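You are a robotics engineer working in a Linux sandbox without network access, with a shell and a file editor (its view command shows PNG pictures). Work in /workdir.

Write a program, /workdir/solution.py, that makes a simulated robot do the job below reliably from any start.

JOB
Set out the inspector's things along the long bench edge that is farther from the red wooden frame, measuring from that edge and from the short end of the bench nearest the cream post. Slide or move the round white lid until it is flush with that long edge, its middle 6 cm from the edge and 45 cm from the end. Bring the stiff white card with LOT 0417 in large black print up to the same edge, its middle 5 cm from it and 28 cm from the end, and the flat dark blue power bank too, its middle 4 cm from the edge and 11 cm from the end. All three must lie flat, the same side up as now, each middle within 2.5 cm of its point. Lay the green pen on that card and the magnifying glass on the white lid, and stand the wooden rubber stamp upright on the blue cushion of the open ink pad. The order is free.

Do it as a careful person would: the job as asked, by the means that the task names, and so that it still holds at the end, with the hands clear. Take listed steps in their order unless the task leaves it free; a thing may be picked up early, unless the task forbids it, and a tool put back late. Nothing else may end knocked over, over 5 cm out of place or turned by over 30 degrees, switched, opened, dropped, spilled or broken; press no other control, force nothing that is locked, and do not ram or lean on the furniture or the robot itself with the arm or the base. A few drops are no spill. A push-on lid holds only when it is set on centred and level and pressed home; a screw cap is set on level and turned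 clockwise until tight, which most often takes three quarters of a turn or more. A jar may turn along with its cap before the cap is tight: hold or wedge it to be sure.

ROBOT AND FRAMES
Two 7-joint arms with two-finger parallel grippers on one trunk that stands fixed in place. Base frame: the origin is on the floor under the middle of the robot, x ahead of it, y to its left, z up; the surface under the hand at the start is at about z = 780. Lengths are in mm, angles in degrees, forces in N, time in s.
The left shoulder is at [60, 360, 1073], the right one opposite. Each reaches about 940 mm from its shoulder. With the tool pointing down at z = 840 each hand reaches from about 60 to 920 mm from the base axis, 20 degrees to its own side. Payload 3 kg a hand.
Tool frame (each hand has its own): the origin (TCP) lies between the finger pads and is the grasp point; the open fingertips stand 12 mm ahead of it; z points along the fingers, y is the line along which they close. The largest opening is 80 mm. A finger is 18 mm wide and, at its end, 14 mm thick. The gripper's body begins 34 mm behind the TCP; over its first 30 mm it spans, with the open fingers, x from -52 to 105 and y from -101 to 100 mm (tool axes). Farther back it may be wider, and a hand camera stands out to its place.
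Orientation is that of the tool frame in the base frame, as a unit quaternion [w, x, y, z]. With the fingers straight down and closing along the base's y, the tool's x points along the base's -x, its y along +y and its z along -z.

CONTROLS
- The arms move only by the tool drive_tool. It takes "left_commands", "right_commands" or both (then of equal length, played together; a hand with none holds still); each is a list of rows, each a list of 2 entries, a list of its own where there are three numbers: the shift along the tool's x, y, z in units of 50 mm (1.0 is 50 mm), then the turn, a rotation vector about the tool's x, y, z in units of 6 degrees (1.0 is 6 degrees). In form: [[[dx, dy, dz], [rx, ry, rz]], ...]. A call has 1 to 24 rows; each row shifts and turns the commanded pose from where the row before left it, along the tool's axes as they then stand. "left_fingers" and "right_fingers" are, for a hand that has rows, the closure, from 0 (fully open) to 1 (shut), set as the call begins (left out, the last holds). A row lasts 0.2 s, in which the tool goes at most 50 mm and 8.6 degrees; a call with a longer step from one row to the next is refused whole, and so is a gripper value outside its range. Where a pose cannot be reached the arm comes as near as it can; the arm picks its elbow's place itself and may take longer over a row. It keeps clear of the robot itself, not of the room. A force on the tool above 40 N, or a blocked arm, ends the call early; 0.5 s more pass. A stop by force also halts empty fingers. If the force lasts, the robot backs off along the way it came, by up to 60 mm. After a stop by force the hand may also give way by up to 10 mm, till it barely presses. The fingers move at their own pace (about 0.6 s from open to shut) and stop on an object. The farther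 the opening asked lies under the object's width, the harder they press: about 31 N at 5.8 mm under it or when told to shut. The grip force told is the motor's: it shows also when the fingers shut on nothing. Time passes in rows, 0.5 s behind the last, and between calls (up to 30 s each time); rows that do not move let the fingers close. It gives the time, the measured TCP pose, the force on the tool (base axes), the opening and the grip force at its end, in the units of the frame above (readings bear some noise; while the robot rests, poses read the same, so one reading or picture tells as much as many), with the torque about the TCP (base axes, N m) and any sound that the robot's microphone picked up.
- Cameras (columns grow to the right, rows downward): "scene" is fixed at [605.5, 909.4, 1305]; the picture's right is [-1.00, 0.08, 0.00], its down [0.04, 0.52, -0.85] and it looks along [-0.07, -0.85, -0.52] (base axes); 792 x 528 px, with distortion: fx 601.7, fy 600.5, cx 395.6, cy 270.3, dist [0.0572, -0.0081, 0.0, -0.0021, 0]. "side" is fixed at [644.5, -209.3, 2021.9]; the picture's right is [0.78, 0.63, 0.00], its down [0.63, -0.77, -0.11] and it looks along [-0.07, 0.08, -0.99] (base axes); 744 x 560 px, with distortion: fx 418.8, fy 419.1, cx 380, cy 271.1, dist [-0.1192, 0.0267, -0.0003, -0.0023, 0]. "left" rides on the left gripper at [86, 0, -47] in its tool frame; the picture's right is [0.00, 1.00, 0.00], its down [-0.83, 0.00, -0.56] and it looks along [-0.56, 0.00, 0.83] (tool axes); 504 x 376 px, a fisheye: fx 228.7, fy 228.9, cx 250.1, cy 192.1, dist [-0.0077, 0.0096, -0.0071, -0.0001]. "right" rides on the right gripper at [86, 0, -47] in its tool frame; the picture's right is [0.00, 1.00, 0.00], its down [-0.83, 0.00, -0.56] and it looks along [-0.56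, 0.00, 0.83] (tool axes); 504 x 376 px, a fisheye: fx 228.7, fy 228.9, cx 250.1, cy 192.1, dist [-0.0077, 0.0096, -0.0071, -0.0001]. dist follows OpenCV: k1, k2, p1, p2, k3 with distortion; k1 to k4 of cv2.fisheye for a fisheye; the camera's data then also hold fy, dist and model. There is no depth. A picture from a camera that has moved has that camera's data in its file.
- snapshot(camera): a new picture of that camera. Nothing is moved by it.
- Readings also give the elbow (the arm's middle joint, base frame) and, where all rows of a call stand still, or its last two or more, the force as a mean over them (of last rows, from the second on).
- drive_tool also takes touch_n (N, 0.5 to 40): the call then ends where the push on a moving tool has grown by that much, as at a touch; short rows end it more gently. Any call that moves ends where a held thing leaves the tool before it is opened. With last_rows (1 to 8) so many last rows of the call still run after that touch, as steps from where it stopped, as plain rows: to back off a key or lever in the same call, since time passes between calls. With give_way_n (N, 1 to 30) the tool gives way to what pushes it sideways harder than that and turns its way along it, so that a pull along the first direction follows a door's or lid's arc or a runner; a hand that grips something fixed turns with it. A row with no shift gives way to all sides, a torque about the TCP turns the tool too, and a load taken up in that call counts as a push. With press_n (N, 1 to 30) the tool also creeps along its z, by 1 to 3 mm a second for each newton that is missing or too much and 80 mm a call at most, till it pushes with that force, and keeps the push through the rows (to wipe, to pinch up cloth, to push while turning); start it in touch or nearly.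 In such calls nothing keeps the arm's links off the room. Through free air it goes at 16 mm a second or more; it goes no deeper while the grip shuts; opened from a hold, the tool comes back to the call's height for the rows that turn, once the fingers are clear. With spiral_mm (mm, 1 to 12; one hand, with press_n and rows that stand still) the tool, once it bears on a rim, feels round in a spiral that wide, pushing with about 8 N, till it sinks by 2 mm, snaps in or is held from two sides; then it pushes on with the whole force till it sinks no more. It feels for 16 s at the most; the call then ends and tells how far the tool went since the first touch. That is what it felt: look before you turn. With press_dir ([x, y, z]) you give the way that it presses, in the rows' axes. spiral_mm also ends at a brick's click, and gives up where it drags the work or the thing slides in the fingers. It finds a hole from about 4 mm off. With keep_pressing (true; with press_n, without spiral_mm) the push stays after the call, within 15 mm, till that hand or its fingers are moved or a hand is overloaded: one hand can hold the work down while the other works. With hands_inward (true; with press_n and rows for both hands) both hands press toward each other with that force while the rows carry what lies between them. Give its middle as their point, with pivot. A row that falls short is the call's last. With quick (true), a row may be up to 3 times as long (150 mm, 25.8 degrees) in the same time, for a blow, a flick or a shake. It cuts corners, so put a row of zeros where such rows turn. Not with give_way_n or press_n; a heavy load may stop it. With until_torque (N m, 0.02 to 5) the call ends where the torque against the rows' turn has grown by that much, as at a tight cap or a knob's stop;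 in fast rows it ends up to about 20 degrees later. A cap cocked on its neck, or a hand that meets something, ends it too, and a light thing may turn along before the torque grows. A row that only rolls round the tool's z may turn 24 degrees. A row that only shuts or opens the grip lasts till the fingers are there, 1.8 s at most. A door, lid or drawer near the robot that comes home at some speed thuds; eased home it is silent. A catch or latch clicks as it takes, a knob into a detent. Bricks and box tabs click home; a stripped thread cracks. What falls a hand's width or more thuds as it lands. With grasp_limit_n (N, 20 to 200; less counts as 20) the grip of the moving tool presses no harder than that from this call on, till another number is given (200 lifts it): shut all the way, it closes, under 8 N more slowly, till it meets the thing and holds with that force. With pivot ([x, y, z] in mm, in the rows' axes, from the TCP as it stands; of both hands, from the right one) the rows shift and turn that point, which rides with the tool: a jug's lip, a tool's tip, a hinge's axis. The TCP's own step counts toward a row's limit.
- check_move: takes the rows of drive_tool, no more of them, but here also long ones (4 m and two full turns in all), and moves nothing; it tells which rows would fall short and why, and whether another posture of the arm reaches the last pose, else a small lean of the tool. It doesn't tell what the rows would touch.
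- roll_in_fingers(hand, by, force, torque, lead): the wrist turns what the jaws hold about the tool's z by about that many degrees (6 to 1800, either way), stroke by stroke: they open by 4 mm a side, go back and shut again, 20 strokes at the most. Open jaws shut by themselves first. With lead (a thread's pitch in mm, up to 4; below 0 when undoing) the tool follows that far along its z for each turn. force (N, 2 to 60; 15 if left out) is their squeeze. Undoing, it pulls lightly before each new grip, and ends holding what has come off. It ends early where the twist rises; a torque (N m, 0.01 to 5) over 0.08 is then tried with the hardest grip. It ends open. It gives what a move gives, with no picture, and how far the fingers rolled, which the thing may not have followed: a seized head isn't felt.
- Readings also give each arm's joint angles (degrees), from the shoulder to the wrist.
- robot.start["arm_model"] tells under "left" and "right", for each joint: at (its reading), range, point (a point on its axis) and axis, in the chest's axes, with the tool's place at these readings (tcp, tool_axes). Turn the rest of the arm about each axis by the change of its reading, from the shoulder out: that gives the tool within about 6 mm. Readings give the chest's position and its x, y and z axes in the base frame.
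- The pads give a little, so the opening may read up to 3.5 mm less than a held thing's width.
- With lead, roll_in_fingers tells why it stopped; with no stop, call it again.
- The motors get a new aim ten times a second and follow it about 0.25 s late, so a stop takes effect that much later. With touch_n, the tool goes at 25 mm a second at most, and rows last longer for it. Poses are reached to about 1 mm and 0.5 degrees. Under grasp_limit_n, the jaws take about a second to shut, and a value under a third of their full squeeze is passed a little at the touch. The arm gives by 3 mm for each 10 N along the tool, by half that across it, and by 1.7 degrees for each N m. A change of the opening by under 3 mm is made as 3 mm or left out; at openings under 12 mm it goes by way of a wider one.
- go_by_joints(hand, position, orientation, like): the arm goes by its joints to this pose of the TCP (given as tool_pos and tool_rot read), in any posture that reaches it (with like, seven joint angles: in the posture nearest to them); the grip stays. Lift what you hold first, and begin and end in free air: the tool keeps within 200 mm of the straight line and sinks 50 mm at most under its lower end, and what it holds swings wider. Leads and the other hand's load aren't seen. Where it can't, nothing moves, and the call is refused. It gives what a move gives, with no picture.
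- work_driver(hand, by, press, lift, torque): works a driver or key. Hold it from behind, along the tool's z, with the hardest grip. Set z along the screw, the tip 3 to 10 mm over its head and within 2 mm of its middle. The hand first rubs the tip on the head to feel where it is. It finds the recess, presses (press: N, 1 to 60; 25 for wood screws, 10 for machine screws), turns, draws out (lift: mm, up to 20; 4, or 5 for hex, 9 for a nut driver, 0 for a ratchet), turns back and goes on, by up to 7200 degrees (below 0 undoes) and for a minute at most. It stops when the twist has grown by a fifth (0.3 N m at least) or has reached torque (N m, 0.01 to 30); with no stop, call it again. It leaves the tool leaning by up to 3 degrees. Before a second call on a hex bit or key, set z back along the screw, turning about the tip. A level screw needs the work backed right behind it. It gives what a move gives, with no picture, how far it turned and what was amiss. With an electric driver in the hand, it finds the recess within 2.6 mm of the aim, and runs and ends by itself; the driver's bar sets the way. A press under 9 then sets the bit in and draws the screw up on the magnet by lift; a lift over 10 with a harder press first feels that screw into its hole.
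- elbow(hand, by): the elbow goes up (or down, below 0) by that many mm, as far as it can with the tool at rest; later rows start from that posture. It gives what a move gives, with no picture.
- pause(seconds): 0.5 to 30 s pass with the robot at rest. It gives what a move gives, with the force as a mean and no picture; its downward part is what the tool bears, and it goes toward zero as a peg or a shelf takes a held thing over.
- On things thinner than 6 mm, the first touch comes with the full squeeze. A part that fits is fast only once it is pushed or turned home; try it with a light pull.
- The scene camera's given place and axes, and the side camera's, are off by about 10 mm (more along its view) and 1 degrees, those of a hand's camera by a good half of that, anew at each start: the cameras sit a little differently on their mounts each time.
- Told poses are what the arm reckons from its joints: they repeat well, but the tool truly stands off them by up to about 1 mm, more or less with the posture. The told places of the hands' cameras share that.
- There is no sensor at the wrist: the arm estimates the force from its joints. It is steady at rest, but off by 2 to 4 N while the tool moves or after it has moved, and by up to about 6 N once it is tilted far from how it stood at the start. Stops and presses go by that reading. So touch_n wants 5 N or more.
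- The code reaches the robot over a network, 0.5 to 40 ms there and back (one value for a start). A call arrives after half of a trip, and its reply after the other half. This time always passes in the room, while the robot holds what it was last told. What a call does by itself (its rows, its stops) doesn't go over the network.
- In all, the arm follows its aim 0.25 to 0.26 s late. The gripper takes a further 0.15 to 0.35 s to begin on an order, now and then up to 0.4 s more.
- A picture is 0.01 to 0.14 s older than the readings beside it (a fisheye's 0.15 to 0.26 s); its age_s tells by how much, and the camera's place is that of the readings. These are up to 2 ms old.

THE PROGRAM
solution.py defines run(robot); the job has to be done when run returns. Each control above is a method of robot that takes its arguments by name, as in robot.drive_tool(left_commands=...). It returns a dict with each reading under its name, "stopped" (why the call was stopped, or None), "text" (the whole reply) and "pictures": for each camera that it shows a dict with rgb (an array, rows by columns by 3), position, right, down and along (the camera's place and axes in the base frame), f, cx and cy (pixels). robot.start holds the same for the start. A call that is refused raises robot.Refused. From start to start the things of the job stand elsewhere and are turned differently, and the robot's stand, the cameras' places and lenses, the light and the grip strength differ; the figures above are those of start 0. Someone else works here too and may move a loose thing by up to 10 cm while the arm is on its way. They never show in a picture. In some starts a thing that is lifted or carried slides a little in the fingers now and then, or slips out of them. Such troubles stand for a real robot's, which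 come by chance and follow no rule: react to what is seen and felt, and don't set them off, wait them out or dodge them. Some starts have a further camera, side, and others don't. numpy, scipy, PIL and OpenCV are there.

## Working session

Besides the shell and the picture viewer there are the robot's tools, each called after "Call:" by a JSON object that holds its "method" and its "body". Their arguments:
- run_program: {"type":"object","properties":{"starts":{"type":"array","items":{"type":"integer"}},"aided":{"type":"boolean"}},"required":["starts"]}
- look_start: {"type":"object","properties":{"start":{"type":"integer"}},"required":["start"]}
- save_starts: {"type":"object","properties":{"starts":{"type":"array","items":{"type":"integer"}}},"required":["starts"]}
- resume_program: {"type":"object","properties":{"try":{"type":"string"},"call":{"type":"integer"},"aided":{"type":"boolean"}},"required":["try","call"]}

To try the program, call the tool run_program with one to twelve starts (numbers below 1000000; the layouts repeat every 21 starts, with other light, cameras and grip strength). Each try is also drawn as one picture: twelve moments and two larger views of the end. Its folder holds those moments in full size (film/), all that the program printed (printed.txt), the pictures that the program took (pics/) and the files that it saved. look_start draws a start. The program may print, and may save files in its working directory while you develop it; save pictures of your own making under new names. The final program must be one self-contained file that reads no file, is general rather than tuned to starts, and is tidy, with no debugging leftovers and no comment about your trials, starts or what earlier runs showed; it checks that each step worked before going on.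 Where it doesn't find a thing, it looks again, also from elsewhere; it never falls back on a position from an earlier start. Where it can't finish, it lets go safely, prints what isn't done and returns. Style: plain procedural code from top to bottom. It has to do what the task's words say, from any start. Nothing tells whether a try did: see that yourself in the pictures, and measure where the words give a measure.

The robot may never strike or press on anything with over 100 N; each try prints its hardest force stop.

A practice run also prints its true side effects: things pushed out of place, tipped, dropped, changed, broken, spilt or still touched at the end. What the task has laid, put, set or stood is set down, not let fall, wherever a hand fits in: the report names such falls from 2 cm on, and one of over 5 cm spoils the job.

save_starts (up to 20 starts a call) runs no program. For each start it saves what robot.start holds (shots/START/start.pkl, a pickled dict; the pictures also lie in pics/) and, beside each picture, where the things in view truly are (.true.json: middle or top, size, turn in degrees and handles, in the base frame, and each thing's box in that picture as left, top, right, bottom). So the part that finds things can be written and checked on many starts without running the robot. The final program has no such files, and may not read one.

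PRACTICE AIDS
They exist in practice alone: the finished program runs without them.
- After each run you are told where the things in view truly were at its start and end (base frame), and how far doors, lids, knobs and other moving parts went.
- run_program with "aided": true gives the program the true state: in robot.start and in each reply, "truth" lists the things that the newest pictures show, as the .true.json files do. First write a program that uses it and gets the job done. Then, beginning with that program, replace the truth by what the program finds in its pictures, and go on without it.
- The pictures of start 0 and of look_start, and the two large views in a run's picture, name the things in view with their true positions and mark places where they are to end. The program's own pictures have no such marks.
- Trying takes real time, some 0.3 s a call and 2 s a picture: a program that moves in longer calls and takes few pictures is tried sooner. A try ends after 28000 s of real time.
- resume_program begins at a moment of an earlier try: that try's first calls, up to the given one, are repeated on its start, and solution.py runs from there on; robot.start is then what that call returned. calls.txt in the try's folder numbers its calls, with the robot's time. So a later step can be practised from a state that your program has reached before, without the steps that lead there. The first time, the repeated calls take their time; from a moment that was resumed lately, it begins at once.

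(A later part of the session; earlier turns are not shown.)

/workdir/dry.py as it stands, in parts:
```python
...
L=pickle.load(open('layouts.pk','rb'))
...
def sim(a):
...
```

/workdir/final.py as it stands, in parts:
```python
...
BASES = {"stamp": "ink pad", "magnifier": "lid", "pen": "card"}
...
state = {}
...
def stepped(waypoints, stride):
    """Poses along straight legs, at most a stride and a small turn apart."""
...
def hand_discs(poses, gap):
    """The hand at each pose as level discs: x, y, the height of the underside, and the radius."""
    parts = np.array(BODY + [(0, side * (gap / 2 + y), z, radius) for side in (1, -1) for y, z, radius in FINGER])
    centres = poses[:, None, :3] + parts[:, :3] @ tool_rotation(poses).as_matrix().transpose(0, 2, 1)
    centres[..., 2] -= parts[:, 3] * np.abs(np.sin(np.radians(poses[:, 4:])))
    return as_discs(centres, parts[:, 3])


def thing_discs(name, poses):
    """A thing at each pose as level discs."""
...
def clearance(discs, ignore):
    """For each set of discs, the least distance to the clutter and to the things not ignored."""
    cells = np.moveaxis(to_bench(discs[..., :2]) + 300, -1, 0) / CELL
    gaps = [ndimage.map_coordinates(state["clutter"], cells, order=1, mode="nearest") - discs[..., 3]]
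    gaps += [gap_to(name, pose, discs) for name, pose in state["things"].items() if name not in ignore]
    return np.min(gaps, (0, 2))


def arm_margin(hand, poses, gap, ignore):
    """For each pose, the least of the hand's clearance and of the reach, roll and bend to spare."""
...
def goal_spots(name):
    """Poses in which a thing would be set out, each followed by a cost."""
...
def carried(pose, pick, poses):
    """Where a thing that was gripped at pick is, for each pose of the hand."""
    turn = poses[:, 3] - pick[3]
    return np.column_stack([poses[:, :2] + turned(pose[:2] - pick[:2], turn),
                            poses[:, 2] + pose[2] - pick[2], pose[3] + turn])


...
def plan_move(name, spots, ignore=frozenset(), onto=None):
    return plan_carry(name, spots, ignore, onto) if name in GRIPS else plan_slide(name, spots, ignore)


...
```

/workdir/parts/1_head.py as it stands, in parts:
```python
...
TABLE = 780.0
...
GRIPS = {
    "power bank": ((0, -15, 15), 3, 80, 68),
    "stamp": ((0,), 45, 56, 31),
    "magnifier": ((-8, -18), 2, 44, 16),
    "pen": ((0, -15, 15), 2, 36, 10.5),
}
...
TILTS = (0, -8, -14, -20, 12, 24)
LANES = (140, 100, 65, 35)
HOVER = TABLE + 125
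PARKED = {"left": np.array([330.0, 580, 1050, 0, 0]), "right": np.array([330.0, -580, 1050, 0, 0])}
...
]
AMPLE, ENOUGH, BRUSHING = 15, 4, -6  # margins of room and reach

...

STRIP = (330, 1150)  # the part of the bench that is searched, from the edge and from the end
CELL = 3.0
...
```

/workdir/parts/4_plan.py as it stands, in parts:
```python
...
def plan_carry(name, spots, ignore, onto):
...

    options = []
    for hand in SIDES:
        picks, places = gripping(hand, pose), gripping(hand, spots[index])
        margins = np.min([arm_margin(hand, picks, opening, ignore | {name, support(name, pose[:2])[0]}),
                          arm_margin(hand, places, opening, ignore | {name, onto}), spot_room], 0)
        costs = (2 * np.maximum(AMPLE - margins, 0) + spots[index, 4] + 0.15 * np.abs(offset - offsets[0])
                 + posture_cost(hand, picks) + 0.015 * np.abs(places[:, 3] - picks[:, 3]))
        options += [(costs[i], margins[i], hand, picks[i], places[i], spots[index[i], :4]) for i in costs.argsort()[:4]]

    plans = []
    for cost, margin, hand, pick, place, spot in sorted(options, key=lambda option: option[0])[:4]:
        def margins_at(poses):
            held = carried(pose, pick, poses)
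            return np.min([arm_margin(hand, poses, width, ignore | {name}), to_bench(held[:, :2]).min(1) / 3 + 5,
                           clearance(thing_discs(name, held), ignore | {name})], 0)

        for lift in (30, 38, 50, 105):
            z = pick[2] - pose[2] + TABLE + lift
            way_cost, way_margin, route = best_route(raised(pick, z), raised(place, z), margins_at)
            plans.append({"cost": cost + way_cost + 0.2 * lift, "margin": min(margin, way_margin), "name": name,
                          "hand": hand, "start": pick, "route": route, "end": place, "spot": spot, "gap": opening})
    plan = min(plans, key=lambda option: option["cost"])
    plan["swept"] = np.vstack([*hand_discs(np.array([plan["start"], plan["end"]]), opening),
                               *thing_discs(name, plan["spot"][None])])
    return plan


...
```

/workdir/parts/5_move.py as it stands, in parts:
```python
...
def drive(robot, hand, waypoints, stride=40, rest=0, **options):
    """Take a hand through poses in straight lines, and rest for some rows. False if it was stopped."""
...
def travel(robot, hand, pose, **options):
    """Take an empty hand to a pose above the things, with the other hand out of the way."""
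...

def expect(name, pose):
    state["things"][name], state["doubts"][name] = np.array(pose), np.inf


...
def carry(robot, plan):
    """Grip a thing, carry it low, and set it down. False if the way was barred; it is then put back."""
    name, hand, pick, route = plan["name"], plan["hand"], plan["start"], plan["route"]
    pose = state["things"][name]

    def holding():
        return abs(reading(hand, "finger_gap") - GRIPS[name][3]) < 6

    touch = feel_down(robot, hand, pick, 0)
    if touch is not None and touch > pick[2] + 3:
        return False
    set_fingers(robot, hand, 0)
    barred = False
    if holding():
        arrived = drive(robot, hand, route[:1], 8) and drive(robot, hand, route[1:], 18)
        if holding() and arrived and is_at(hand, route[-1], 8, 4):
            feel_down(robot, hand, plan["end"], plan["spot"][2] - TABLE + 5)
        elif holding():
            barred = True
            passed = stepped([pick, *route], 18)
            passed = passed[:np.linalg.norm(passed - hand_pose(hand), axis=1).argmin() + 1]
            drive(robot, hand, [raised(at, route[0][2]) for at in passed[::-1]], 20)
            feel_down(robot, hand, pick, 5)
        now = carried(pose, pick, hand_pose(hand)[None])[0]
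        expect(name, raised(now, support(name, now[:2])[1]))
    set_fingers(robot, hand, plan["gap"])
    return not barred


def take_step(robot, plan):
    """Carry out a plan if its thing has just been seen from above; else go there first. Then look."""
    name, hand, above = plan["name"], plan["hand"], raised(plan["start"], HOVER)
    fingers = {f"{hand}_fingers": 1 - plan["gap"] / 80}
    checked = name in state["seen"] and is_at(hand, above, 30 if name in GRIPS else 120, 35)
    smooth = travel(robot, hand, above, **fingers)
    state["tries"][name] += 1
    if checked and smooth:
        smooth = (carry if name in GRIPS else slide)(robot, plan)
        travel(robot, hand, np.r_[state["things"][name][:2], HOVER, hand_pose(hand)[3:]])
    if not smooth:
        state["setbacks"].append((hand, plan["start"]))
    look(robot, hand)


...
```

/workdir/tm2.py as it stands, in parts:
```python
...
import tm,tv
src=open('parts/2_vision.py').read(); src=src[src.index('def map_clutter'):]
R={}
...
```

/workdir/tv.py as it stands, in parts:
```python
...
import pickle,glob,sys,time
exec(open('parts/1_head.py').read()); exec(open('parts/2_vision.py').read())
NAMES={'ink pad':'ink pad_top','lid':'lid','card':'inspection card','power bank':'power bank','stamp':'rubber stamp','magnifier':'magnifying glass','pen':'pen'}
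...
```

View /workdir/m.png

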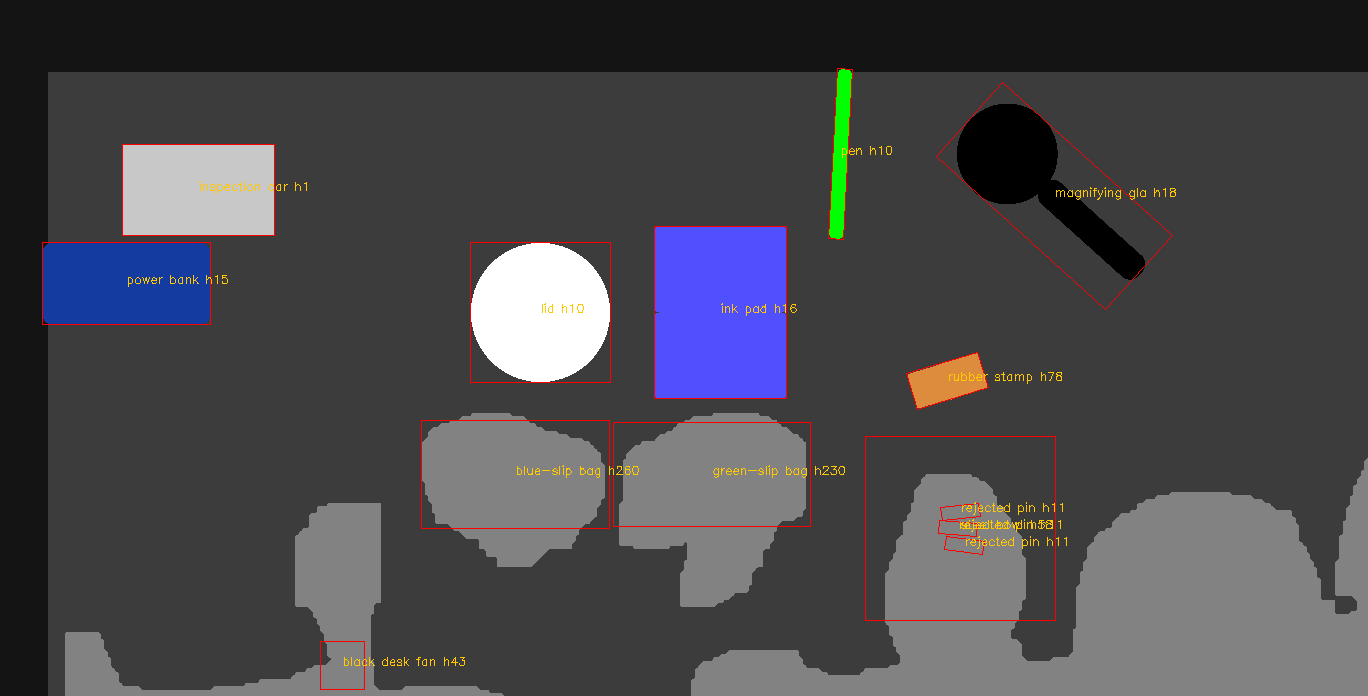

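View /workdir/shots/5/pics/000_scene.png

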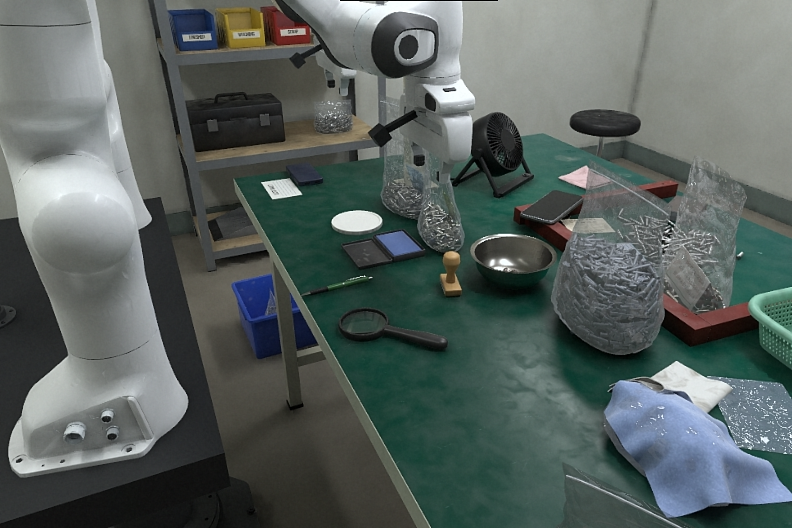

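```bash
cd /workdir && cat > dbg.py <<'EOF'
import dry,sys,final as F
from final import *
print(dry.sim((int(sys.argv[1]),0))[0])
n=sys.argv[2]
if len(sys.argv)>3: state['things'][n]=dry.L[int(sys.argv[1])]['things'][n]
p=plan_move(n,goal_spots(n),onto=BASES.get(n))
print({k:p[k] for k in('cost','margin','hand','start','end','route')})
for q in(p['start'],p['end']): print(arm_margin(p['hand'],q[None],p['gap'],{n,BASES.get(n)}),clearance(hand_discs(q[None],p['gap']),{n,BASES.get(n)}))
w=stepped(p['route'],15); print(arm_margin(p['hand'],w,31,{n})); print(clearance(hand_discs(w,31),{n})); print(clearance(thing_discs(n,carried(state['things'][n],p['start'],w)),{n}))
EOF
python3 dbg.py 5 stamp; python3 dbg.py 8 stamp x
```

```text
 5  3s worst 10 UNDONE ['stamp'] pow.l m14 y-90>-90 t0 h30 | pen.l m17 y3>-90 t0 h30 | mag.r m16 y132>105 t0 h30
{'cost': np.float64(61.51784295281361), 'margin': np.float64(-8.015455696924604), 'hand': 'right', 'start': array([ 607., -299.,  839.,  -47.,  -20.]), 'end': array([ 582., -110.,  853.,  -30.,  -20.]), 'route': [array([ 607., -299.,  869.,  -47.,  -20.]), array([ 490., -299.,  869.,  -47.,  -20.]), array([ 490., -110.,  869.,  -47.,  -20.]), array([ 490., -110.,  869.,  -30.,  -20.]), array([ 582., -110.,  869.,  -30.,  -20.])]}
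[14.] [20.]
[14.] [14.]
[11.  8.  5.  3.  0. -3. -5. -8. -6. -4. -1.  1.  3.  6.  9. 11. 14. 16. 15. 15. 14. 17. 14.  9. 11. 12. 14. 16. 18. 19. 14.]
[ 31.  40.  49.  59.  69.  81.  93. 105.  97.  89.  83.  77.  73.  70.  69.  69.  69.  69.  71.  73.  77.  84.  91.  98.  85.  73.  61.  49.  38.  26.  14.]
[ 71.  86. 100. 100. 100. 100. 100. 100.  86.  71.  57.  48.  48.  48.  48.  48.  48.  45.  39.  34.  29.  29.  28.  27.  40.  48.  48.  48.  48.  48.  37.]
 8  4s worst 2 pow.l m16 y-90>-90 t0 h30 | pen.l m19 y-15>-90 t0 h30 | mag.r m20 y57>75 t0 h30 | sta.r m2 y66>-30 t-20 h30
{'cost': np.float64(37.9937400589146), 'margin': np.float64(1.8265647637382596), 'hand': 'right', 'start': array([ 610., -166.,  839.,   66.,  -20.]), 'end': array([632., -10., 853., -30., -20.]), 'route': [array([ 610., -166.,  869.,   66.,  -20.]), array([632., -10., 869., -30., -20.])]}
[15.] [34.]
[14.] [14.]
[11.  7.  4.  3.  2.  2.  3.  6.  9. 13. 18. 18. 16. 15. 14.]
[37. 41. 46. 51. 54. 47. 40. 34. 29. 24. 20. 18. 16. 15. 14.]
[75. 62. 49. 48. 48. 48. 48. 48. 48. 44. 42. 39. 38. 37. 37.]
```

```bash
cd /workdir && python3 - <<'EOF'
def sub(f,a,b):
    s=open(f).read(); assert s.count(a)==1,(f,a,s.count(a)); open(f,'w').write(s.replace(a,b))
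H,V,T,P,M=['parts/'+x for x in('1_head.py','2_vision.py','3_track.py','4_plan.py','5_move.py')]
sub(H,'LANES = (140, 100, 65, 35)','LANES = (200, 150, 105, 65, 35)')
sub(P,'''        options += [(costs[i], margins[i], hand, picks[i], places[i], spots[index[i], :4]) for i in costs.argsort()[:4]]
''','''        ranked = costs.argsort()
        for i in {*ranked[:3], *(ranked[tilt[ranked] == lean][0] for lean in TILTS)}:
            options.append((costs[i], margins[i], hand, picks[i], places[i], spots[index[i], :4]))
''')
sub(P,'''    for cost, margin, hand, pick, place, spot in sorted(options, key=lambda option: option[0])[:4]:
        def margins_at''','''    for cost, margin, hand, pick, place, spot in sorted(options, key=lambda option: option[0]):
        if len(plans) > 30 or any(plan["cost"] < cost + 6 for plan in plans):
            break

        def margins_at''')
EOF
python3 build.py dev && time python3 dry.py [0] | sed 's/pow.*sta\./sta./' | cut -c1-100
```

```text
1051 lines
 0  2s worst 4 sta.r m14 y16>-30 t-20 h30
 1  2s worst 6 sta.r m18 y62>20 t0 h30
 2  3s worst 7 mag.r m24 y19>60 t0 h30 | sta.r m14 y59>-30 t-20 h30 | pow.l m7 y-90>-90 t0 h30 ASIDE
 3  4s worst 7 sta.l m14 y-23>-30 t-20 h30 | pen.r m20 y109>90 t0 h38
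 4  2s worst 15 sta.r m39 y6>53 t0 h30
 5  2s worst 10 sta.r m11 y-47>-30 t-14 h30
 6  2s worst 10 sta.l m14 y-79>25 t-20 h30
 7  2s worst 6 sta.r m18 y71>-33 t0 h30
 8  2s worst 14 sta.l m14 y-54>25 t-20 h30
 9  2s worst 11 sta.r m39 y56>25 t0 h30
10  2s worst 11 sta.l m11 y-4>-30 t-20 h30
11  2s worst 9 sta.r m25 y-6>-19 t0 h30
12  2s worst 16 sta.r m16 y85>-19 t0 h30
13  2s worst 15 sta.r m18 y58>-11 t0 h30
14  2s worst 13 sta.r m22 y124>78 t0 h30
15  2s worst 18 sta.r m28 y5>25 t0 h30
16  2s worst 8 sta.l m14 y-21>25 t-20 h30
17  2s worst 13 sta.l m13 y20>-15 t-20 h30
18  3s worst 9 sta.l m9 y-130>-30 t-20 h30
19  2s worst 12 sta.r m14 y-26>-30 t-20 h30
20  1s worst 15 sta.r m21 y62>31 t0 h30
0 bad of 21
real	0m23.541s
user	0m44.748s
sys	0m0.715s
```

```bash
cd /workdir && python3 - <<'EOF'
def sub(f,a,b):
    s=open(f).read(); assert s.count(a)==1,(f,a,s.count(a)); open(f,'w').write(s.replace(a,b))
H,V,T,P,M=['parts/'+x for x in('1_head.py','2_vision.py','3_track.py','4_plan.py','5_move.py')]
sub(H,'HOVER = TABLE + 125','LIFTS = (30, 38, 50, 105)\nHOVER = TABLE + 125')
sub(P,'plan["cost"] < cost + 6 for','plan["cost"] < cost for')
sub(P,'for lift in (30, 38, 50, 105):','for lift in LIFTS:')
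sub(P,'''            plans.append({"cost": cost + way_cost + 0.2 * lift, "margin": min(margin, way_margin), "name": name,
                          "hand": hand, "start": pick, "route": route, "end": place, "spot": spot, "gap": opening})
''','''            plans.append({
                "cost": cost + way_cost + 0.2 * (lift - LIFTS[0]), "margin": min(margin, way_margin), "name": name,
                "hand": hand, "start": pick, "route": route, "end": place, "spot": spot, "gap": opening})
''')
EOF
python3 build.py dev && time timeout 570 python3 dry.py "range(1,13)"
```

```text
1053 lines
 5 [stamp->[281. 688.]] 3s worst 1 pow.l m14 y-90>-90 t0 h30 | pen.l m17 y3>-90 t0 h30 | mag.r m16 y132>105 t0 h30 | sta.l m1 y13>25 t-20 h30
 5 [stamp->[313. 801.]] 4s worst 10 UNDONE ['stamp'] pow.l m14 y-90>-90 t0 h30 | pen.l m17 y3>-90 t0 h30 | mag.r m16 y132>105 t0 h30
 0 [power bank->[331.  89.]] 6s worst 14 UNDONE ['power bank'] pen.l m22 y-107>-90 t0 h30 | mag.r m24 y65>60 t0 h30 | sta.r m14 y16>-30 t-20 h30
20 [stamp->[292. 679.]] 3s worst 2 pow.l m15 y-90>-90 t0 h30 | pen.l m22 y-134>-90 t0 h30 | mag.r m24 y-22>60 t0 h30 | sta.r m2 y92>61 t-8 h30
 4 [pen->[126. 674.]] 5s worst 15 UNDONE ['pen'] pow.l m18 y-90>-90 t0 h30 | mag.r m26 y90>90 t0 h30 | sta.r m39 y6>53 t0 h30
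 5 [stamp->[290. 709.]] 3s worst 3 pow.l m14 y-90>-90 t0 h30 | pen.l m17 y3>-90 t0 h30 | mag.r m16 y132>105 t0 h30 | sta.r m3 y13>25 t-8 h30
6 bad of 252
real	4m19.070s
user	8m25.755s
sys	0m6.594s
```

```bash
cd /workdir && python3 - <<'EOF'
def sub(f,a,b):
    s=open(f).read(); assert s.count(a)==1,(f,a,s.count(a)); open(f,'w').write(s.replace(a,b))
H,V,T,P,M=['parts/'+x for x in('1_head.py','2_vision.py','3_track.py','4_plan.py','5_move.py')]
sub(H,'"power bank": ((0, -15, 15), 3, 80, 68)','"power bank": ((0, -15, 15, -30, 30), 3, 80, 68)')
sub(H,'"magnifier": ((-8, -18), 2, 44, 16)','"magnifier": ((-8, -18, -30), 2, 44, 16)')
sub(H,'"pen": ((0, -15, 15), 2, 36, 10.5)','"pen": ((0, -15, 15, -30, 30, -45), 2, 36, 10.5)')
sub(H,'AMPLE, ENOUGH, BRUSHING = 15, 4, -6','AMPLE, ENOUGH, BRUSHING = 15, 4, -20')
sub(H,'STRIP = (330, 1150)','STRIP = (360, 1150)')
sub(M,'''def expect(name, pose):''','''def caution(plan):
    """Where room is short, the hand goes slowly and stops at a touch."""
    return {"touch_n": 9} if plan["margin"] < ENOUGH else {}


def expect(name, pose):''')
sub(M,'drive(robot, hand, route[1:], 18)','drive(robot, hand, route[1:], 18, **caution(plan))')
sub(M,'smooth = travel(robot, hand, above, **fingers)','smooth = travel(robot, hand, above, **fingers, **caution(plan))')
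EOF
python3 build.py dev && python3 - <<'EOF'
import dry
for a in ((4,10),(5,2),(0,3)): pass
import multiprocessing as mp
R=mp.Pool(2).map(dry.sim,[(s,seed) for seed in range(1,13) for s in (0,4,5)],1)
for r,b in R:
    if b: print(r[:230])
EOF
```

```text
1058 lines
 5 [stamp->[281. 688.]] 3s worst 1 pow.l m14 y-90>-90 t0 h30 | pen.l m17 y3>-90 t0 h30 | mag.r m16 y132>105 t0 h30 | sta.l m1 y13>25 t-20 h30
 5 [stamp->[313. 801.]] 4s worst -8 pow.l m14 y-90>-90 t0 h30 | pen.l m17 y3>-90 t0 h30 | mag.r m16 y132>105 t0 h30 | sta.r m-8 y-2>15 t-8 h30
 0 [power bank->[331.  89.]] 7s worst -13 pen.l m22 y-107>-90 t0 h30 | mag.r m24 y65>60 t0 h30 | sta.r m14 y16>-30 t-20 h30 | pow.l m-13 y-90>-90 t12 h30
 5 [stamp->[290. 709.]] 3s worst 3 pow.l m14 y-90>-90 t0 h30 | pen.l m17 y3>-90 t0 h30 | mag.r m16 y132>105 t0 h30 | sta.r m3 y13>25 t-8 h30
```

Call:
{"method": "run_program", "body": {"starts": [4,6,8,10,13,15,17,20,26,39,21,23], "aided": true}}

```text
start 4: the program ran to its end; ended at 344 s after 154 calls; force stops 0; side effects: none; picture: runs/014_start4/film.png
truly, at the start (base frame, mm): lid middle [650.0, 90.0, 785.0], turned 90.0 degrees; bare bench strip top [580.0, -120.0, 780.0], turned 90.0 degrees; inspection card middle [677.0, 227.0, 780.0], turned 90.0 degrees; power bank middle [708.0, 375.0, 787.0], turned 90.0 degrees; pen middle [521.0, -114.0, 785.0], turned 115.0 degrees; magnifying glass middle [603.0, -470.0, 789.0], turned 90.0 degrees; rubber stamp middle [680.0, -246.0, 819.0], turned 126.0 degrees; ink pad top [648.0, -135.0, 794.0], turned -7.0 degrees; ink pad middle [652.0, -99.0, 788.0], turned -7.0 degrees; green-slip bag middle [785.0, -52.0, 895.0], turned 90.0 degrees; blue-slip bag middle [785.0, 112.0,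 910.0], turned 90.0 degrees; steel bowl middle [830.0, -260.0, 809.0], turned 90.0 degrees; rejected pin middle [816.0, -260.0, 788.0], turned 84.0 degrees; rejected pin middle [830.0, -258.0, 788.0], turned -85.0 degrees; rejected pin middle [844.0, -263.0, 788.0], turned 98.0 degrees; large pin bag middle [875.0, -458.0, 910.0], turned 90.0 degrees
truly, at the end (base frame, mm): lid middle [511.0, 49.0, 785.0], turned 90.0 degrees; bare bench strip top [580.0, -120.0, 780.0], turned 90.0 degrees; inspection card middle [505.0, 219.0, 780.0], turned 90.0 degrees; power bank middle [491.0, 388.0, 787.0], turned 90.0 degrees; pen middle [505.0, 220.0, 786.0], turned 90.0 degrees; magnifying glass middle [509.0, 41.0, 798.0], turned 75.0 degrees; rubber stamp middle [648.0, -136.0, 833.0], turned 174.0 degrees; ink pad top [648.0, -135.0, 794.0], turned -7.0 degrees; stud bag middle [568.0, -897.0, 880.0], turned 90.0 degrees
truly, parts that move: fan rotor turns from 0 (shut) to 360 (open) degrees: -0 at the start, -0 to -0 on the way, -0 at the end
All six things are set out.
calls 154 time 344.0 tries [5, 2, 5, 2, 2, 2] searches 0

start 6: the program ran to its end; ended at 338 s after 149 calls; force stops 0; side effects: none; picture: runs/014_start6/film.png
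truly, at the start (base frame, mm): lid middle [600.0, 90.0, 785.0], turned 90.0 degrees; bare bench strip top [530.0, -120.0, 780.0], turned 90.0 degrees; inspection card middle [633.0, 357.0, 780.0], turned 90.0 degrees; power bank middle [518.0, 398.0, 787.0], turned 90.0 degrees; pen middle [474.0, -121.0, 785.0], turned 73.0 degrees; magnifying glass middle [483.0, -372.0, 789.0], turned 143.0 degrees; rubber stamp middle [585.0, -185.0, 819.0], turned -19.0 degrees; ink pad top [636.0, -60.0, 794.0], turned 90.0 degrees; blue-slip bag middle [735.0, 111.0, 910.0], turned 90.0 degrees; green-slip bag middle [735.0, -53.0, 895.0], turned 90.0 degrees; ink pad middle [600.0, -60.0, 788.0], turned 90.0 degrees; black desk fan plug middle [894.0, 255.0, 915.0], turned 90.0 degrees; steel bowl middle [780.0, -260.0, 809.0], turned 90.0 degrees; rejected pin middle [766.0, -260.0, 788.0], turned 84.0 degrees; rejected pin middle [780.0, -258.0, 788.0], turned -85.0 degrees; rejected pin middle [794.0, -263.0, 788.0], turned 98.0 degrees
truly, at the end (base frame, mm): lid middle [461.0, 47.0, 785.0], turned 92.0 degrees; bare bench strip top [530.0, -120.0, 780.0], turned 90.0 degrees; inspection card middle [453.0, 218.0, 780.0], turned 90.0 degrees; power bank middle [440.0, 388.0, 787.0], turned 90.0 degrees; pen middle [453.0, 218.0, 786.0], turned 90.0 degrees; magnifying glass middle [463.0, 38.0, 798.0], turned 105.0 degrees; rubber stamp middle [630.0, -59.0, 833.0], turned 89.0 degrees; ink pad top [636.0, -60.0, 794.0], turned 90.0 degrees; stud bag middle [517.0, -897.0, 880.0], turned 90.0 degrees
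truly, parts that move: fan rotor turns from 0 (shut) to 360 (open) degrees: -0 at the start, -0 to -0 on the way, -0 at the end
All six things are set out.
calls 149 time 338.2 tries [4, 2, 5, 2, 2, 2] searches 0

start 8: the program ran to its end; ended at 317 s after 144 calls; force stops 0; side effects: none; picture: runs/014_start8/film.png
truly, at the start (base frame, mm): lid middle [600.0, 140.0, 785.0], turned 90.0 degrees; bare bench strip top [530.0, -70.0, 780.0], turned 90.0 degrees; inspection card middle [474.0, 415.0, 780.0], turned 90.0 degrees; power bank middle [618.0, 319.0, 787.0], turned 90.0 degrees; pen middle [455.0, -174.0, 785.0], turned 165.0 degrees; magnifying glass middle [592.0, -349.0, 789.0], turned -123.0 degrees; rubber stamp middle [610.0, -166.0, 819.0], turned -174.0 degrees; ink pad top [636.0, -10.0, 794.0], turned 90.0 degrees; green-slip bag middle [735.0, -2.0, 895.0], turned 90.0 degrees; ink pad middle [600.0, -10.0, 788.0], turned 90.0 degrees; steel bowl middle [780.0, -210.0, 809.0], turned 90.0 degrees; rejected pin middle [766.0, -210.0, 788.0], turned 84.0 degrees; rejected pin middle [780.0, -208.0, 788.0], turned -85.0 degrees; blue-slip bag middle [735.0, 162.0, 910.0], turned 90.0 degrees; rejected pin middle [794.0, -213.0, 788.0], turned 98.0 degrees; large pin bag middle [825.0, -408.0, 910.0], turned 90.0 degrees
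truly, at the end (base frame, mm): lid middle [463.0, 101.0, 785.0], turned 93.0 degrees; bare bench strip top [530.0, -70.0, 780.0], turned 90.0 degrees; inspection card middle [451.0, 272.0, 780.0], turned 91.0 degrees; power bank middle [440.0, 449.0, 787.0], turned 90.0 degrees; pen middle [453.0, 274.0, 786.0], turned 90.0 degrees; magnifying glass middle [467.0, 105.0, 798.0], turned -120.0 degrees; rubber stamp middle [631.0, -16.0, 833.0], turned -95.0 degrees; ink pad top [636.0, -10.0, 794.0], turned 90.0 degrees; stud bag middle [518.0, -847.0, 880.0], turned 90.0 degrees
truly, parts that move: fan rotor turns from 0 (shut) to 360 (open) degrees: -0 at the start, -0 to -0 on the way, -0 at the end
All six things are set out.
calls 144 time 317.3 tries [3, 4, 5, 2, 2, 2] searches 0

start 10: the program ran to its end; ended at 907 s after 354 calls; force stops 0; side effects: none; picture: runs/014_start10/film.png
truly, at the start (base frame, mm): lid middle [550.0, 40.0, 785.0], turned 90.0 degrees; bare bench strip top [480.0, -170.0, 780.0], turned 90.0 degrees; inspection card middle [431.0, 376.0, 780.0], turned 90.0 degrees; power bank middle [564.0, 389.0, 787.0], turned 90.0 degrees; pen middle [418.0, -203.0, 785.0], turned 8.0 degrees; magnifying glass middle [551.0, -474.0, 789.0], turned -162.0 degrees; rubber stamp middle [604.0, -238.0, 819.0], turned 116.0 degrees; ink pad top [586.0, -110.0, 794.0], turned 90.0 degrees; ink pad middle [550.0, -110.0, 788.0], turned 90.0 degrees; green-slip bag middle [685.0, -103.0, 895.0], turned 90.0 degrees; steel bowl middle [730.0, -310.0, 809.0], turned 90.0 degrees; rejected pin middle [716.0, -310.0, 788.0], turned 84.0 degrees; blue-slip bag middle [685.0, 61.0, 910.0], turned 90.0 degrees;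 rejected pin middle [730.0, -308.0, 788.0], turned -85.0 degrees; rejected pin middle [744.0, -313.0, 788.0], turned 98.0 degrees; black desk fan plug middle [844.0, 205.0, 915.0], turned 90.0 degrees
truly, at the end (base frame, mm): lid middle [413.0, -124.0, 785.0], turned 91.0 degrees; bare bench strip top [480.0, -170.0, 780.0], turned 90.0 degrees; inspection card middle [402.0, 33.0, 780.0], turned 90.0 degrees; power bank middle [564.0, 389.0, 787.0], turned 90.0 degrees; pen middle [418.0, -203.0, 785.0], turned 8.0 degrees; magnifying glass middle [413.0, -107.0, 798.0], turned -120.0 degrees; rubber stamp middle [581.0, -107.0, 833.0], turned 90.0 degrees; ink pad top [586.0, -110.0, 794.0], turned 90.0 degrees; stud bag middle [467.0, -947.0, 880.0], turned 90.0 degrees
Not done: power bank, pen
calls 354 time 907.4 tries [8, 0, 5, 24, 4, 2] searches 3

start 13: the program ran to its end; ended at 304 s after 139 calls; force stops 0; side effects: none; picture: runs/014_start13/film.png
truly, at the start (base frame, mm): lid middle [550.0, 90.0, 785.0], turned 90.0 degrees; bare bench strip top [480.0, -120.0, 780.0], turned 90.0 degrees; inspection card middle [421.0, 315.0, 780.0], turned 90.0 degrees; power bank middle [574.0, 254.0, 787.0], turned 90.0 degrees; pen middle [408.0, -111.0, 785.0], turned 77.0 degrees; magnifying glass middle [432.0, -342.0, 789.0], turned 3.0 degrees; rubber stamp middle [568.0, -356.0, 819.0], turned -107.0 degrees; ink pad top [567.0, -106.0, 794.0], turned -176.0 degrees; ink pad middle [569.0, -142.0, 788.0], turned -176.0 degrees; green-slip bag middle [685.0, -52.0, 895.0], turned 90.0 degrees; blue-slip bag middle [685.0, 112.0, 910.0], turned 90.0 degrees; black desk fan plug middle [844.0, 255.0, 915.0],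 turned 90.0 degrees; steel bowl middle [730.0, -260.0, 809.0], turned 90.0 degrees; rejected pin middle [716.0, -260.0, 788.0], turned 84.0 degrees; rejected pin middle [730.0, -258.0, 788.0], turned -85.0 degrees; rejected pin middle [744.0, -263.0, 788.0], turned 98.0 degrees
truly, at the end (base frame, mm): lid middle [412.0, 50.0, 785.0], turned 91.0 degrees; bare bench strip top [480.0, -120.0, 780.0], turned 90.0 degrees; inspection card middle [400.0, 220.0, 780.0], turned 91.0 degrees; power bank middle [390.0, 390.0, 787.0], turned 89.0 degrees; pen middle [401.0, 222.0, 786.0], turned 91.0 degrees; magnifying glass middle [410.0, 46.0, 798.0], turned 59.0 degrees; rubber stamp middle [564.0, -103.0, 833.0], turned -175.0 degrees; ink pad top [567.0, -106.0, 794.0], turned -176.0 degrees; stud bag middle [468.0, -897.0, 880.0], turned 90.0 degrees; collar bag middle [667.0, -698.0, 815.0], turned 90.0 degrees; blue rag middle [679.0, -720.0, 813.0], its own corners [[742.0, -817.0, 783.0], [767.0, -657.0, 781.0], [630.0, -631.0, 796.0], [592.0, -777.0, 782.0]], 68% lying open
truly, parts that move: fan rotor turns from 0 (shut) to 360 (open) degrees: -0 at the start, -0 to -0 on the way, -0 at the end
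All six things are set out.
calls 139 time 303.7 tries [5, 2, 4, 2, 2, 2] searches 0

start 15: the program ran to its end; ended at 439 s after 205 calls; force stops 0; side effects: none; picture: runs/014_start15/film.png
truly, at the start (base frame, mm): lid middle [750.0, 90.0, 785.0], turned 90.0 degrees; bare bench strip top [680.0, -120.0, 780.0], turned 90.0 degrees; inspection card middle [660.0, 348.0, 780.0], turned 90.0 degrees; power bank middle [788.0, 382.0, 787.0], turned 90.0 degrees; pen middle [601.0, -142.0, 785.0], turned -126.0 degrees; magnifying glass middle [636.0, -359.0, 789.0], turned -78.0 degrees; rubber stamp middle [799.0, -297.0, 819.0], turned -175.0 degrees; ink pad top [758.0, -139.0, 794.0], turned 25.0 degrees; ink pad middle [743.0, -106.0, 788.0], turned 25.0 degrees; green-slip bag middle [885.0, -52.0, 895.0], turned 90.0 degrees; blue-slip bag middle [885.0, 112.0, 910.0], turned 90.0 degrees
truly, at the end (base frame, mm): lid middle [612.0, 49.0, 785.0], turned 91.0 degrees; bare bench strip top [680.0, -120.0, 780.0], turned 90.0 degrees; inspection card middle [603.0, 221.0, 780.0], turned 90.0 degrees; power bank middle [591.0, 399.0, 787.0], turned 89.0 degrees; pen middle [601.0, 222.0, 785.0], turned -89.0 degrees; magnifying glass middle [608.0, 54.0, 798.0], turned -60.0 degrees; rubber stamp middle [758.0, -140.0, 833.0], turned -156.0 degrees; ink pad top [758.0, -139.0, 794.0], turned 25.0 degrees
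truly, parts that move: fan rotor turns from 0 (shut) to 360 (open) degrees: -0 at the start, -0 to -0 on the way, -0 at the end
Not done: lid, magnifier
calls 205 time 438.6 tries [6, 2, 5, 4, 2, 2] searches 1

start 17: the program ran to its end; ended at 323 s after 149 calls; force stops 0; side effects: none; picture: runs/014_start17/film.png
truly, at the start (base frame, mm): lid middle [550.0, 90.0, 785.0], turned 90.0 degrees; bare bench strip top [480.0, -120.0, 780.0], turned 90.0 degrees; inspection card middle [398.0, 294.0, 780.0], turned 90.0 degrees; power bank middle [542.0, 333.0, 787.0], turned 90.0 degrees; pen middle [390.0, -130.0, 785.0], turned 90.0 degrees; magnifying glass middle [525.0, -318.0, 789.0], turned 7.0 degrees; rubber stamp middle [609.0, -212.0, 819.0], turned -55.0 degrees; ink pad top [586.0, -60.0, 794.0], turned 90.0 degrees; green-slip bag middle [685.0, -52.0, 895.0], turned 90.0 degrees; steel bowl middle [730.0, -260.0, 809.0], turned 90.0 degrees; rejected pin middle [716.0, -260.0, 788.0], turned 84.0 degrees; rejected pin middle [730.0, -258.0, 788.0], turned -85.0 degrees; rejected pin middle [744.0, -263.0, 788.0], turned 98.0 degrees; ink pad middle [550.0, -60.0, 788.0], turned 90.0 degrees; blue-slip bag middle [685.0, 112.0, 910.0], turned 90.0 degrees; black desk fan plug middle [844.0, 255.0, 915.0], turned 90.0 degrees
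truly, at the end (base frame, mm): lid middle [411.0, 50.0, 785.0], turned 91.0 degrees; bare bench strip top [480.0, -120.0, 780.0], turned 90.0 degrees; inspection card middle [402.0, 220.0, 780.0], turned 91.0 degrees; power bank middle [390.0, 389.0, 787.0], turned 90.0 degrees; pen middle [403.0, 221.0, 786.0], turned 91.0 degrees; magnifying glass middle [408.0, 45.0, 798.0], turned 60.0 degrees; rubber stamp middle [579.0, -60.0, 833.0], turned -91.0 degrees; ink pad top [586.0, -60.0, 794.0], turned 90.0 degrees; stud bag middle [468.0, -897.0, 880.0], turned 90.0 degrees; collar bag middle [667.0, -698.0, 815.0], turned 90.0 degrees; blue rag middle [679.0, -720.0, 813.0], its own corners [[742.0, -817.0, 783.0], [767.0, -657.0, 781.0], [630.0, -631.0, 796.0], [592.0, -777.0, 782.0]], 68% lying open
All six things are set out.
calls 149 time 322.8 tries [5, 2, 4, 2, 3, 2] searches 0

start 20: the program ran to its end; ended at 306 s after 138 calls; force stops 0; side effects: none; picture: runs/014_start20/film.png
truly, at the start (base frame, mm): lid middle [600.0, 90.0, 785.0], turned 90.0 degrees; bare bench strip top [530.0, -120.0, 780.0], turned 90.0 degrees; inspection card middle [536.0, 226.0, 780.0], turned 90.0 degrees; power bank middle [582.0, 432.0, 787.0], turned 90.0 degrees; pen middle [509.0, -230.0, 785.0], turned -134.0 degrees; magnifying glass middle [559.0, -400.0, 789.0], turned -22.0 degrees; rubber stamp middle [620.0, -214.0, 819.0], turned -133.0 degrees; ink pad top [574.0, -35.0, 794.0], turned -164.0 degrees; green-slip bag middle [735.0, -52.0, 895.0], turned 90.0 degrees; ink pad middle [584.0, -70.0, 788.0], turned -164.0 degrees; blue-slip bag middle [735.0, 112.0, 910.0], turned 90.0 degrees; steel bowl middle [780.0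, -260.0, 809.0], turned 90.0 degrees; rejected pin middle [766.0, -260.0, 788.0], turned 84.0 degrees; rejected pin middle [780.0, -258.0, 788.0], turned -85.0 degrees; black desk fan plug middle [894.0, 255.0, 915.0], turned 90.0 degrees; rejected pin middle [794.0, -263.0, 788.0], turned 98.0 degrees
truly, at the end (base frame, mm): lid middle [461.0, 53.0, 785.0], turned 91.0 degrees; bare bench strip top [530.0, -120.0, 780.0], turned 90.0 degrees; inspection card middle [449.0, 222.0, 780.0], turned 90.0 degrees; power bank middle [439.0, 391.0, 787.0], turned 89.0 degrees; pen middle [449.0, 224.0, 786.0], turned -90.0 degrees; magnifying glass middle [456.0, 45.0, 798.0], turned 60.0 degrees; rubber stamp middle [571.0, -35.0, 833.0], turned -161.0 degrees; ink pad top [574.0, -35.0, 794.0], turned -164.0 degrees; stud bag middle [518.0, -897.0, 880.0], turned 90.0 degrees
All six things are set out.
calls 138 time 305.6 tries [5, 2, 3, 2, 2, 2] searches 0

start 26: the program ran to its end; ended at 326 s after 142 calls; force stops 0; side effects: none; picture: runs/014_start26/film.png
truly, at the start (base frame, mm): lid middle [550.0, 40.0, 785.0], turned 90.0 degrees; bare bench strip top [480.0, -170.0, 780.0], turned 90.0 degrees; inspection card middle [448.0, 325.0, 780.0], turned 90.0 degrees; power bank middle [526.0, 385.0, 787.0], turned 90.0 degrees; pen middle [418.0, -210.0, 785.0], turned -177.0 degrees; magnifying glass middle [453.0, -388.0, 789.0], turned 132.0 degrees; rubber stamp middle [607.0, -299.0, 819.0], turned -107.0 degrees; ink pad top [586.0, -110.0, 794.0], turned 90.0 degrees; green-slip bag middle [685.0, -103.0, 895.0], turned 90.0 degrees; steel bowl middle [730.0, -310.0, 809.0], turned 90.0 degrees; rejected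 pin middle [716.0, -310.0, 788.0], turned 84.0 degrees; rejected pin middle [730.0, -308.0, 788.0], turned -85.0 degrees; rejected pin middle [744.0, -313.0, 788.0], turned 98.0 degrees; blue-slip bag middle [685.0, 61.0, 910.0], turned 90.0 degrees; ink pad middle [550.0, -110.0, 788.0], turned 90.0 degrees; black desk fan plug middle [844.0, 205.0, 915.0], turned 90.0 degrees
truly, at the end (base frame, mm): lid middle [414.0, -1.0, 785.0], turned 90.0 degrees; bare bench strip top [480.0, -170.0, 780.0], turned 90.0 degrees; inspection card middle [402.0, 171.0, 780.0], turned 91.0 degrees; power bank middle [391.0, 341.0, 787.0], turned 90.0 degrees; pen middle [403.0, 173.0, 785.0], turned 91.0 degrees; magnifying glass middle [416.0, -10.0, 798.0], turned 105.0 degrees; rubber stamp middle [580.0, -110.0, 833.0], turned -90.0 degrees; ink pad top [586.0, -110.0, 794.0], turned 90.0 degrees; stud bag middle [467.0, -947.0, 880.0], turned 90.0 degrees
All six things are set out.
calls 142 time 325.9 tries [4, 2, 5, 2, 2, 2] searches 0

start 39: the program ran to its end; ended at 321 s after 143 calls; force stops 1, the hardest at 40 N; side effects: none; picture: runs/014_start39/film.png
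truly, at the start (base frame, mm): lid middle [550.0, 90.0, 785.0], turned 90.0 degrees; bare bench strip top [480.0, -120.0, 780.0], turned 90.0 degrees; inspection card middle [407.0, 376.0, 780.0], turned 90.0 degrees; power bank middle [556.0, 233.0, 787.0], turned 90.0 degrees; pen middle [417.0, -160.0, 785.0], turned -158.0 degrees; magnifying glass middle [530.0, -302.0, 789.0], turned -174.0 degrees; rubber stamp middle [420.0, -59.0, 819.0], turned 170.0 degrees; ink pad top [586.0, -60.0, 794.0], turned 90.0 degrees; green-slip bag middle [685.0, -52.0, 895.0], turned 90.0 degrees; blue-slip bag middle [685.0, 112.0, 910.0], turned 90.0 degrees; steel bowl middle [730.0, -260.0, 809.0], turned 90.0 degrees; rejected pin middle [716.0, -260.0, 788.0], turned 84.0 degrees; rejected pin middle [730.0, -258.0, 788.0], turned -85.0 degrees; rejected pin middle [744.0, -263.0, 788.0], turned 98.0 degrees; ink pad middle [550.0, -60.0, 788.0], turned 90.0 degrees; large pin bag middle [775.0, -458.0, 910.0], turned 90.0 degrees
truly, at the end (base frame, mm): lid middle [414.0, 49.0, 785.0], turned 90.0 degrees; bare bench strip top [480.0, -120.0, 780.0], turned 90.0 degrees; inspection card middle [402.0, 220.0, 780.0], turned 91.0 degrees; power bank middle [391.0, 398.0, 787.0], turned 90.0 degrees; pen middle [400.0, 219.0, 786.0], turned -88.0 degrees; magnifying glass middle [418.0, 56.0, 798.0], turned -135.0 degrees; rubber stamp middle [583.0, -53.0, 833.0], turned -90.0 degrees; ink pad top [586.0, -60.0, 794.0], turned 90.0 degrees; stud bag middle [468.0, -897.0, 880.0], turned 90.0 degrees; collar bag middle [667.0, -698.0, 815.0], turned 90.0 degrees; blue rag middle [679.0, -720.0, 813.0], its own corners [[742.0, -817.0, 783.0], [767.0, -657.0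, 781.0], [630.0, -631.0, 796.0], [592.0, -777.0, 782.0]], 68% lying open
truly, parts that move: fan rotor turns from 0 (shut) to 360 (open) degrees: -0 at the start, -0 to -0 on the way, -0 at the end
All six things are set out.
calls 143 time 320.8 tries [5, 2, 5, 2, 2, 2] searches 0

start 21: the program ran to its end; ended at 301 s after 133 calls; force stops 0; side effects: none; picture: runs/014_start21/film.png
truly, at the start (base frame, mm): lid middle [750.0, 90.0, 785.0], turned 90.0 degrees; bare bench strip top [680.0, -120.0, 780.0], turned 90.0 degrees; inspection card middle [650.0, 262.0, 780.0], turned 90.0 degrees; power bank middle [792.0, 408.0, 787.0], turned 90.0 degrees; pen middle [605.0, -119.0, 785.0], turned -107.0 degrees; magnifying glass middle [644.0, -377.0, 789.0], turned 65.0 degrees; rubber stamp middle [780.0, -305.0, 819.0], turned -44.0 degrees; ink pad top [786.0, -60.0, 794.0], turned 90.0 degrees; ink pad middle [750.0, -60.0, 788.0], turned 90.0 degrees; green-slip bag middle [885.0, -53.0, 895.0], turned 90.0 degrees; rejected pin middle [916.0, -260.0, 788.0], turned 84.0 degrees; steel bowl middle [930.0, -260.0, 809.0], turned 90.0 degrees; rejected pin middle [930.0, -258.0, 788.0], turned -85.0 degrees; rejected pin middle [944.0, -263.0, 788.0], turned 98.0 degrees; blue-slip bag middle [885.0, 111.0, 910.0], turned 90.0 degrees
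truly, at the end (base frame, mm): lid middle [611.0, 53.0, 785.0], turned 92.0 degrees; bare bench strip top [680.0, -120.0, 780.0], turned 90.0 degrees; inspection card middle [603.0, 222.0, 780.0], turned 90.0 degrees; power bank middle [590.0, 402.0, 787.0], turned 91.0 degrees; pen middle [602.0, 225.0, 786.0], turned -90.0 degrees; magnifying glass middle [607.0, 45.0, 798.0], turned 60.0 degrees; rubber stamp middle [781.0, -61.0, 833.0], turned -92.0 degrees; ink pad top [786.0, -60.0, 794.0], turned 90.0 degrees
truly, parts that move: fan rotor turns from 0 (shut) to 360 (open) degrees: -0 at the start, -0 to -0 on the way, -0 at the end
All six things are set out.
calls 133 time 301.4 tries [5, 2, 2, 2, 2, 2] searches 0

start 23: the program ran to its end; ended at 385 s after 173 calls; force stops 0; side effects: none; picture: runs/014_start23/film.png
truly, at the start (base frame, mm): lid middle [750.0, 90.0, 785.0], turned 90.0 degrees; bare bench strip top [680.0, -120.0, 780.0], turned 90.0 degrees; inspection card middle [579.0, 317.0, 780.0], turned 90.0 degrees; power bank middle [666.0, 329.0, 787.0], turned 90.0 degrees; pen middle [701.0, -177.0, 785.0], turned -21.0 degrees; magnifying glass middle [661.0, -404.0, 789.0], turned 19.0 degrees; rubber stamp middle [754.0, -266.0, 819.0], turned 179.0 degrees; ink pad top [786.0, -60.0, 794.0], turned 90.0 degrees; ink pad middle [750.0, -60.0, 788.0], turned 90.0 degrees; green-slip bag middle [885.0, -52.0, 895.0], turned 90.0 degrees; blue-slip bag middle [885.0, 112.0, 910.0], turned 90.0 degrees; rejected pin middle [916.0, -260.0, 788.0], turned 84.0 degrees; steel bowl middle [930.0, -260.0, 809.0], turned 90.0 degrees; rejected pin middle [930.0, -258.0, 788.0], turned -85.0 degrees
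truly, at the end (base frame, mm): lid middle [614.0, 51.0, 785.0], turned 91.0 degrees; bare bench strip top [680.0, -120.0, 780.0], turned 90.0 degrees; inspection card middle [601.0, 220.0, 780.0], turned 91.0 degrees; power bank middle [591.0, 389.0, 787.0], turned 90.0 degrees; pen middle [603.0, 212.0, 786.0], turned 91.0 degrees; magnifying glass middle [610.0, 42.0, 798.0], turned 60.0 degrees; rubber stamp middle [781.0, -54.0, 833.0], turned 91.0 degrees; ink pad top [786.0, -60.0, 794.0], turned 90.0 degrees
All six things are set out.
calls 173 time 384.7 tries [7, 4, 3, 2, 2, 2] searches 0
```

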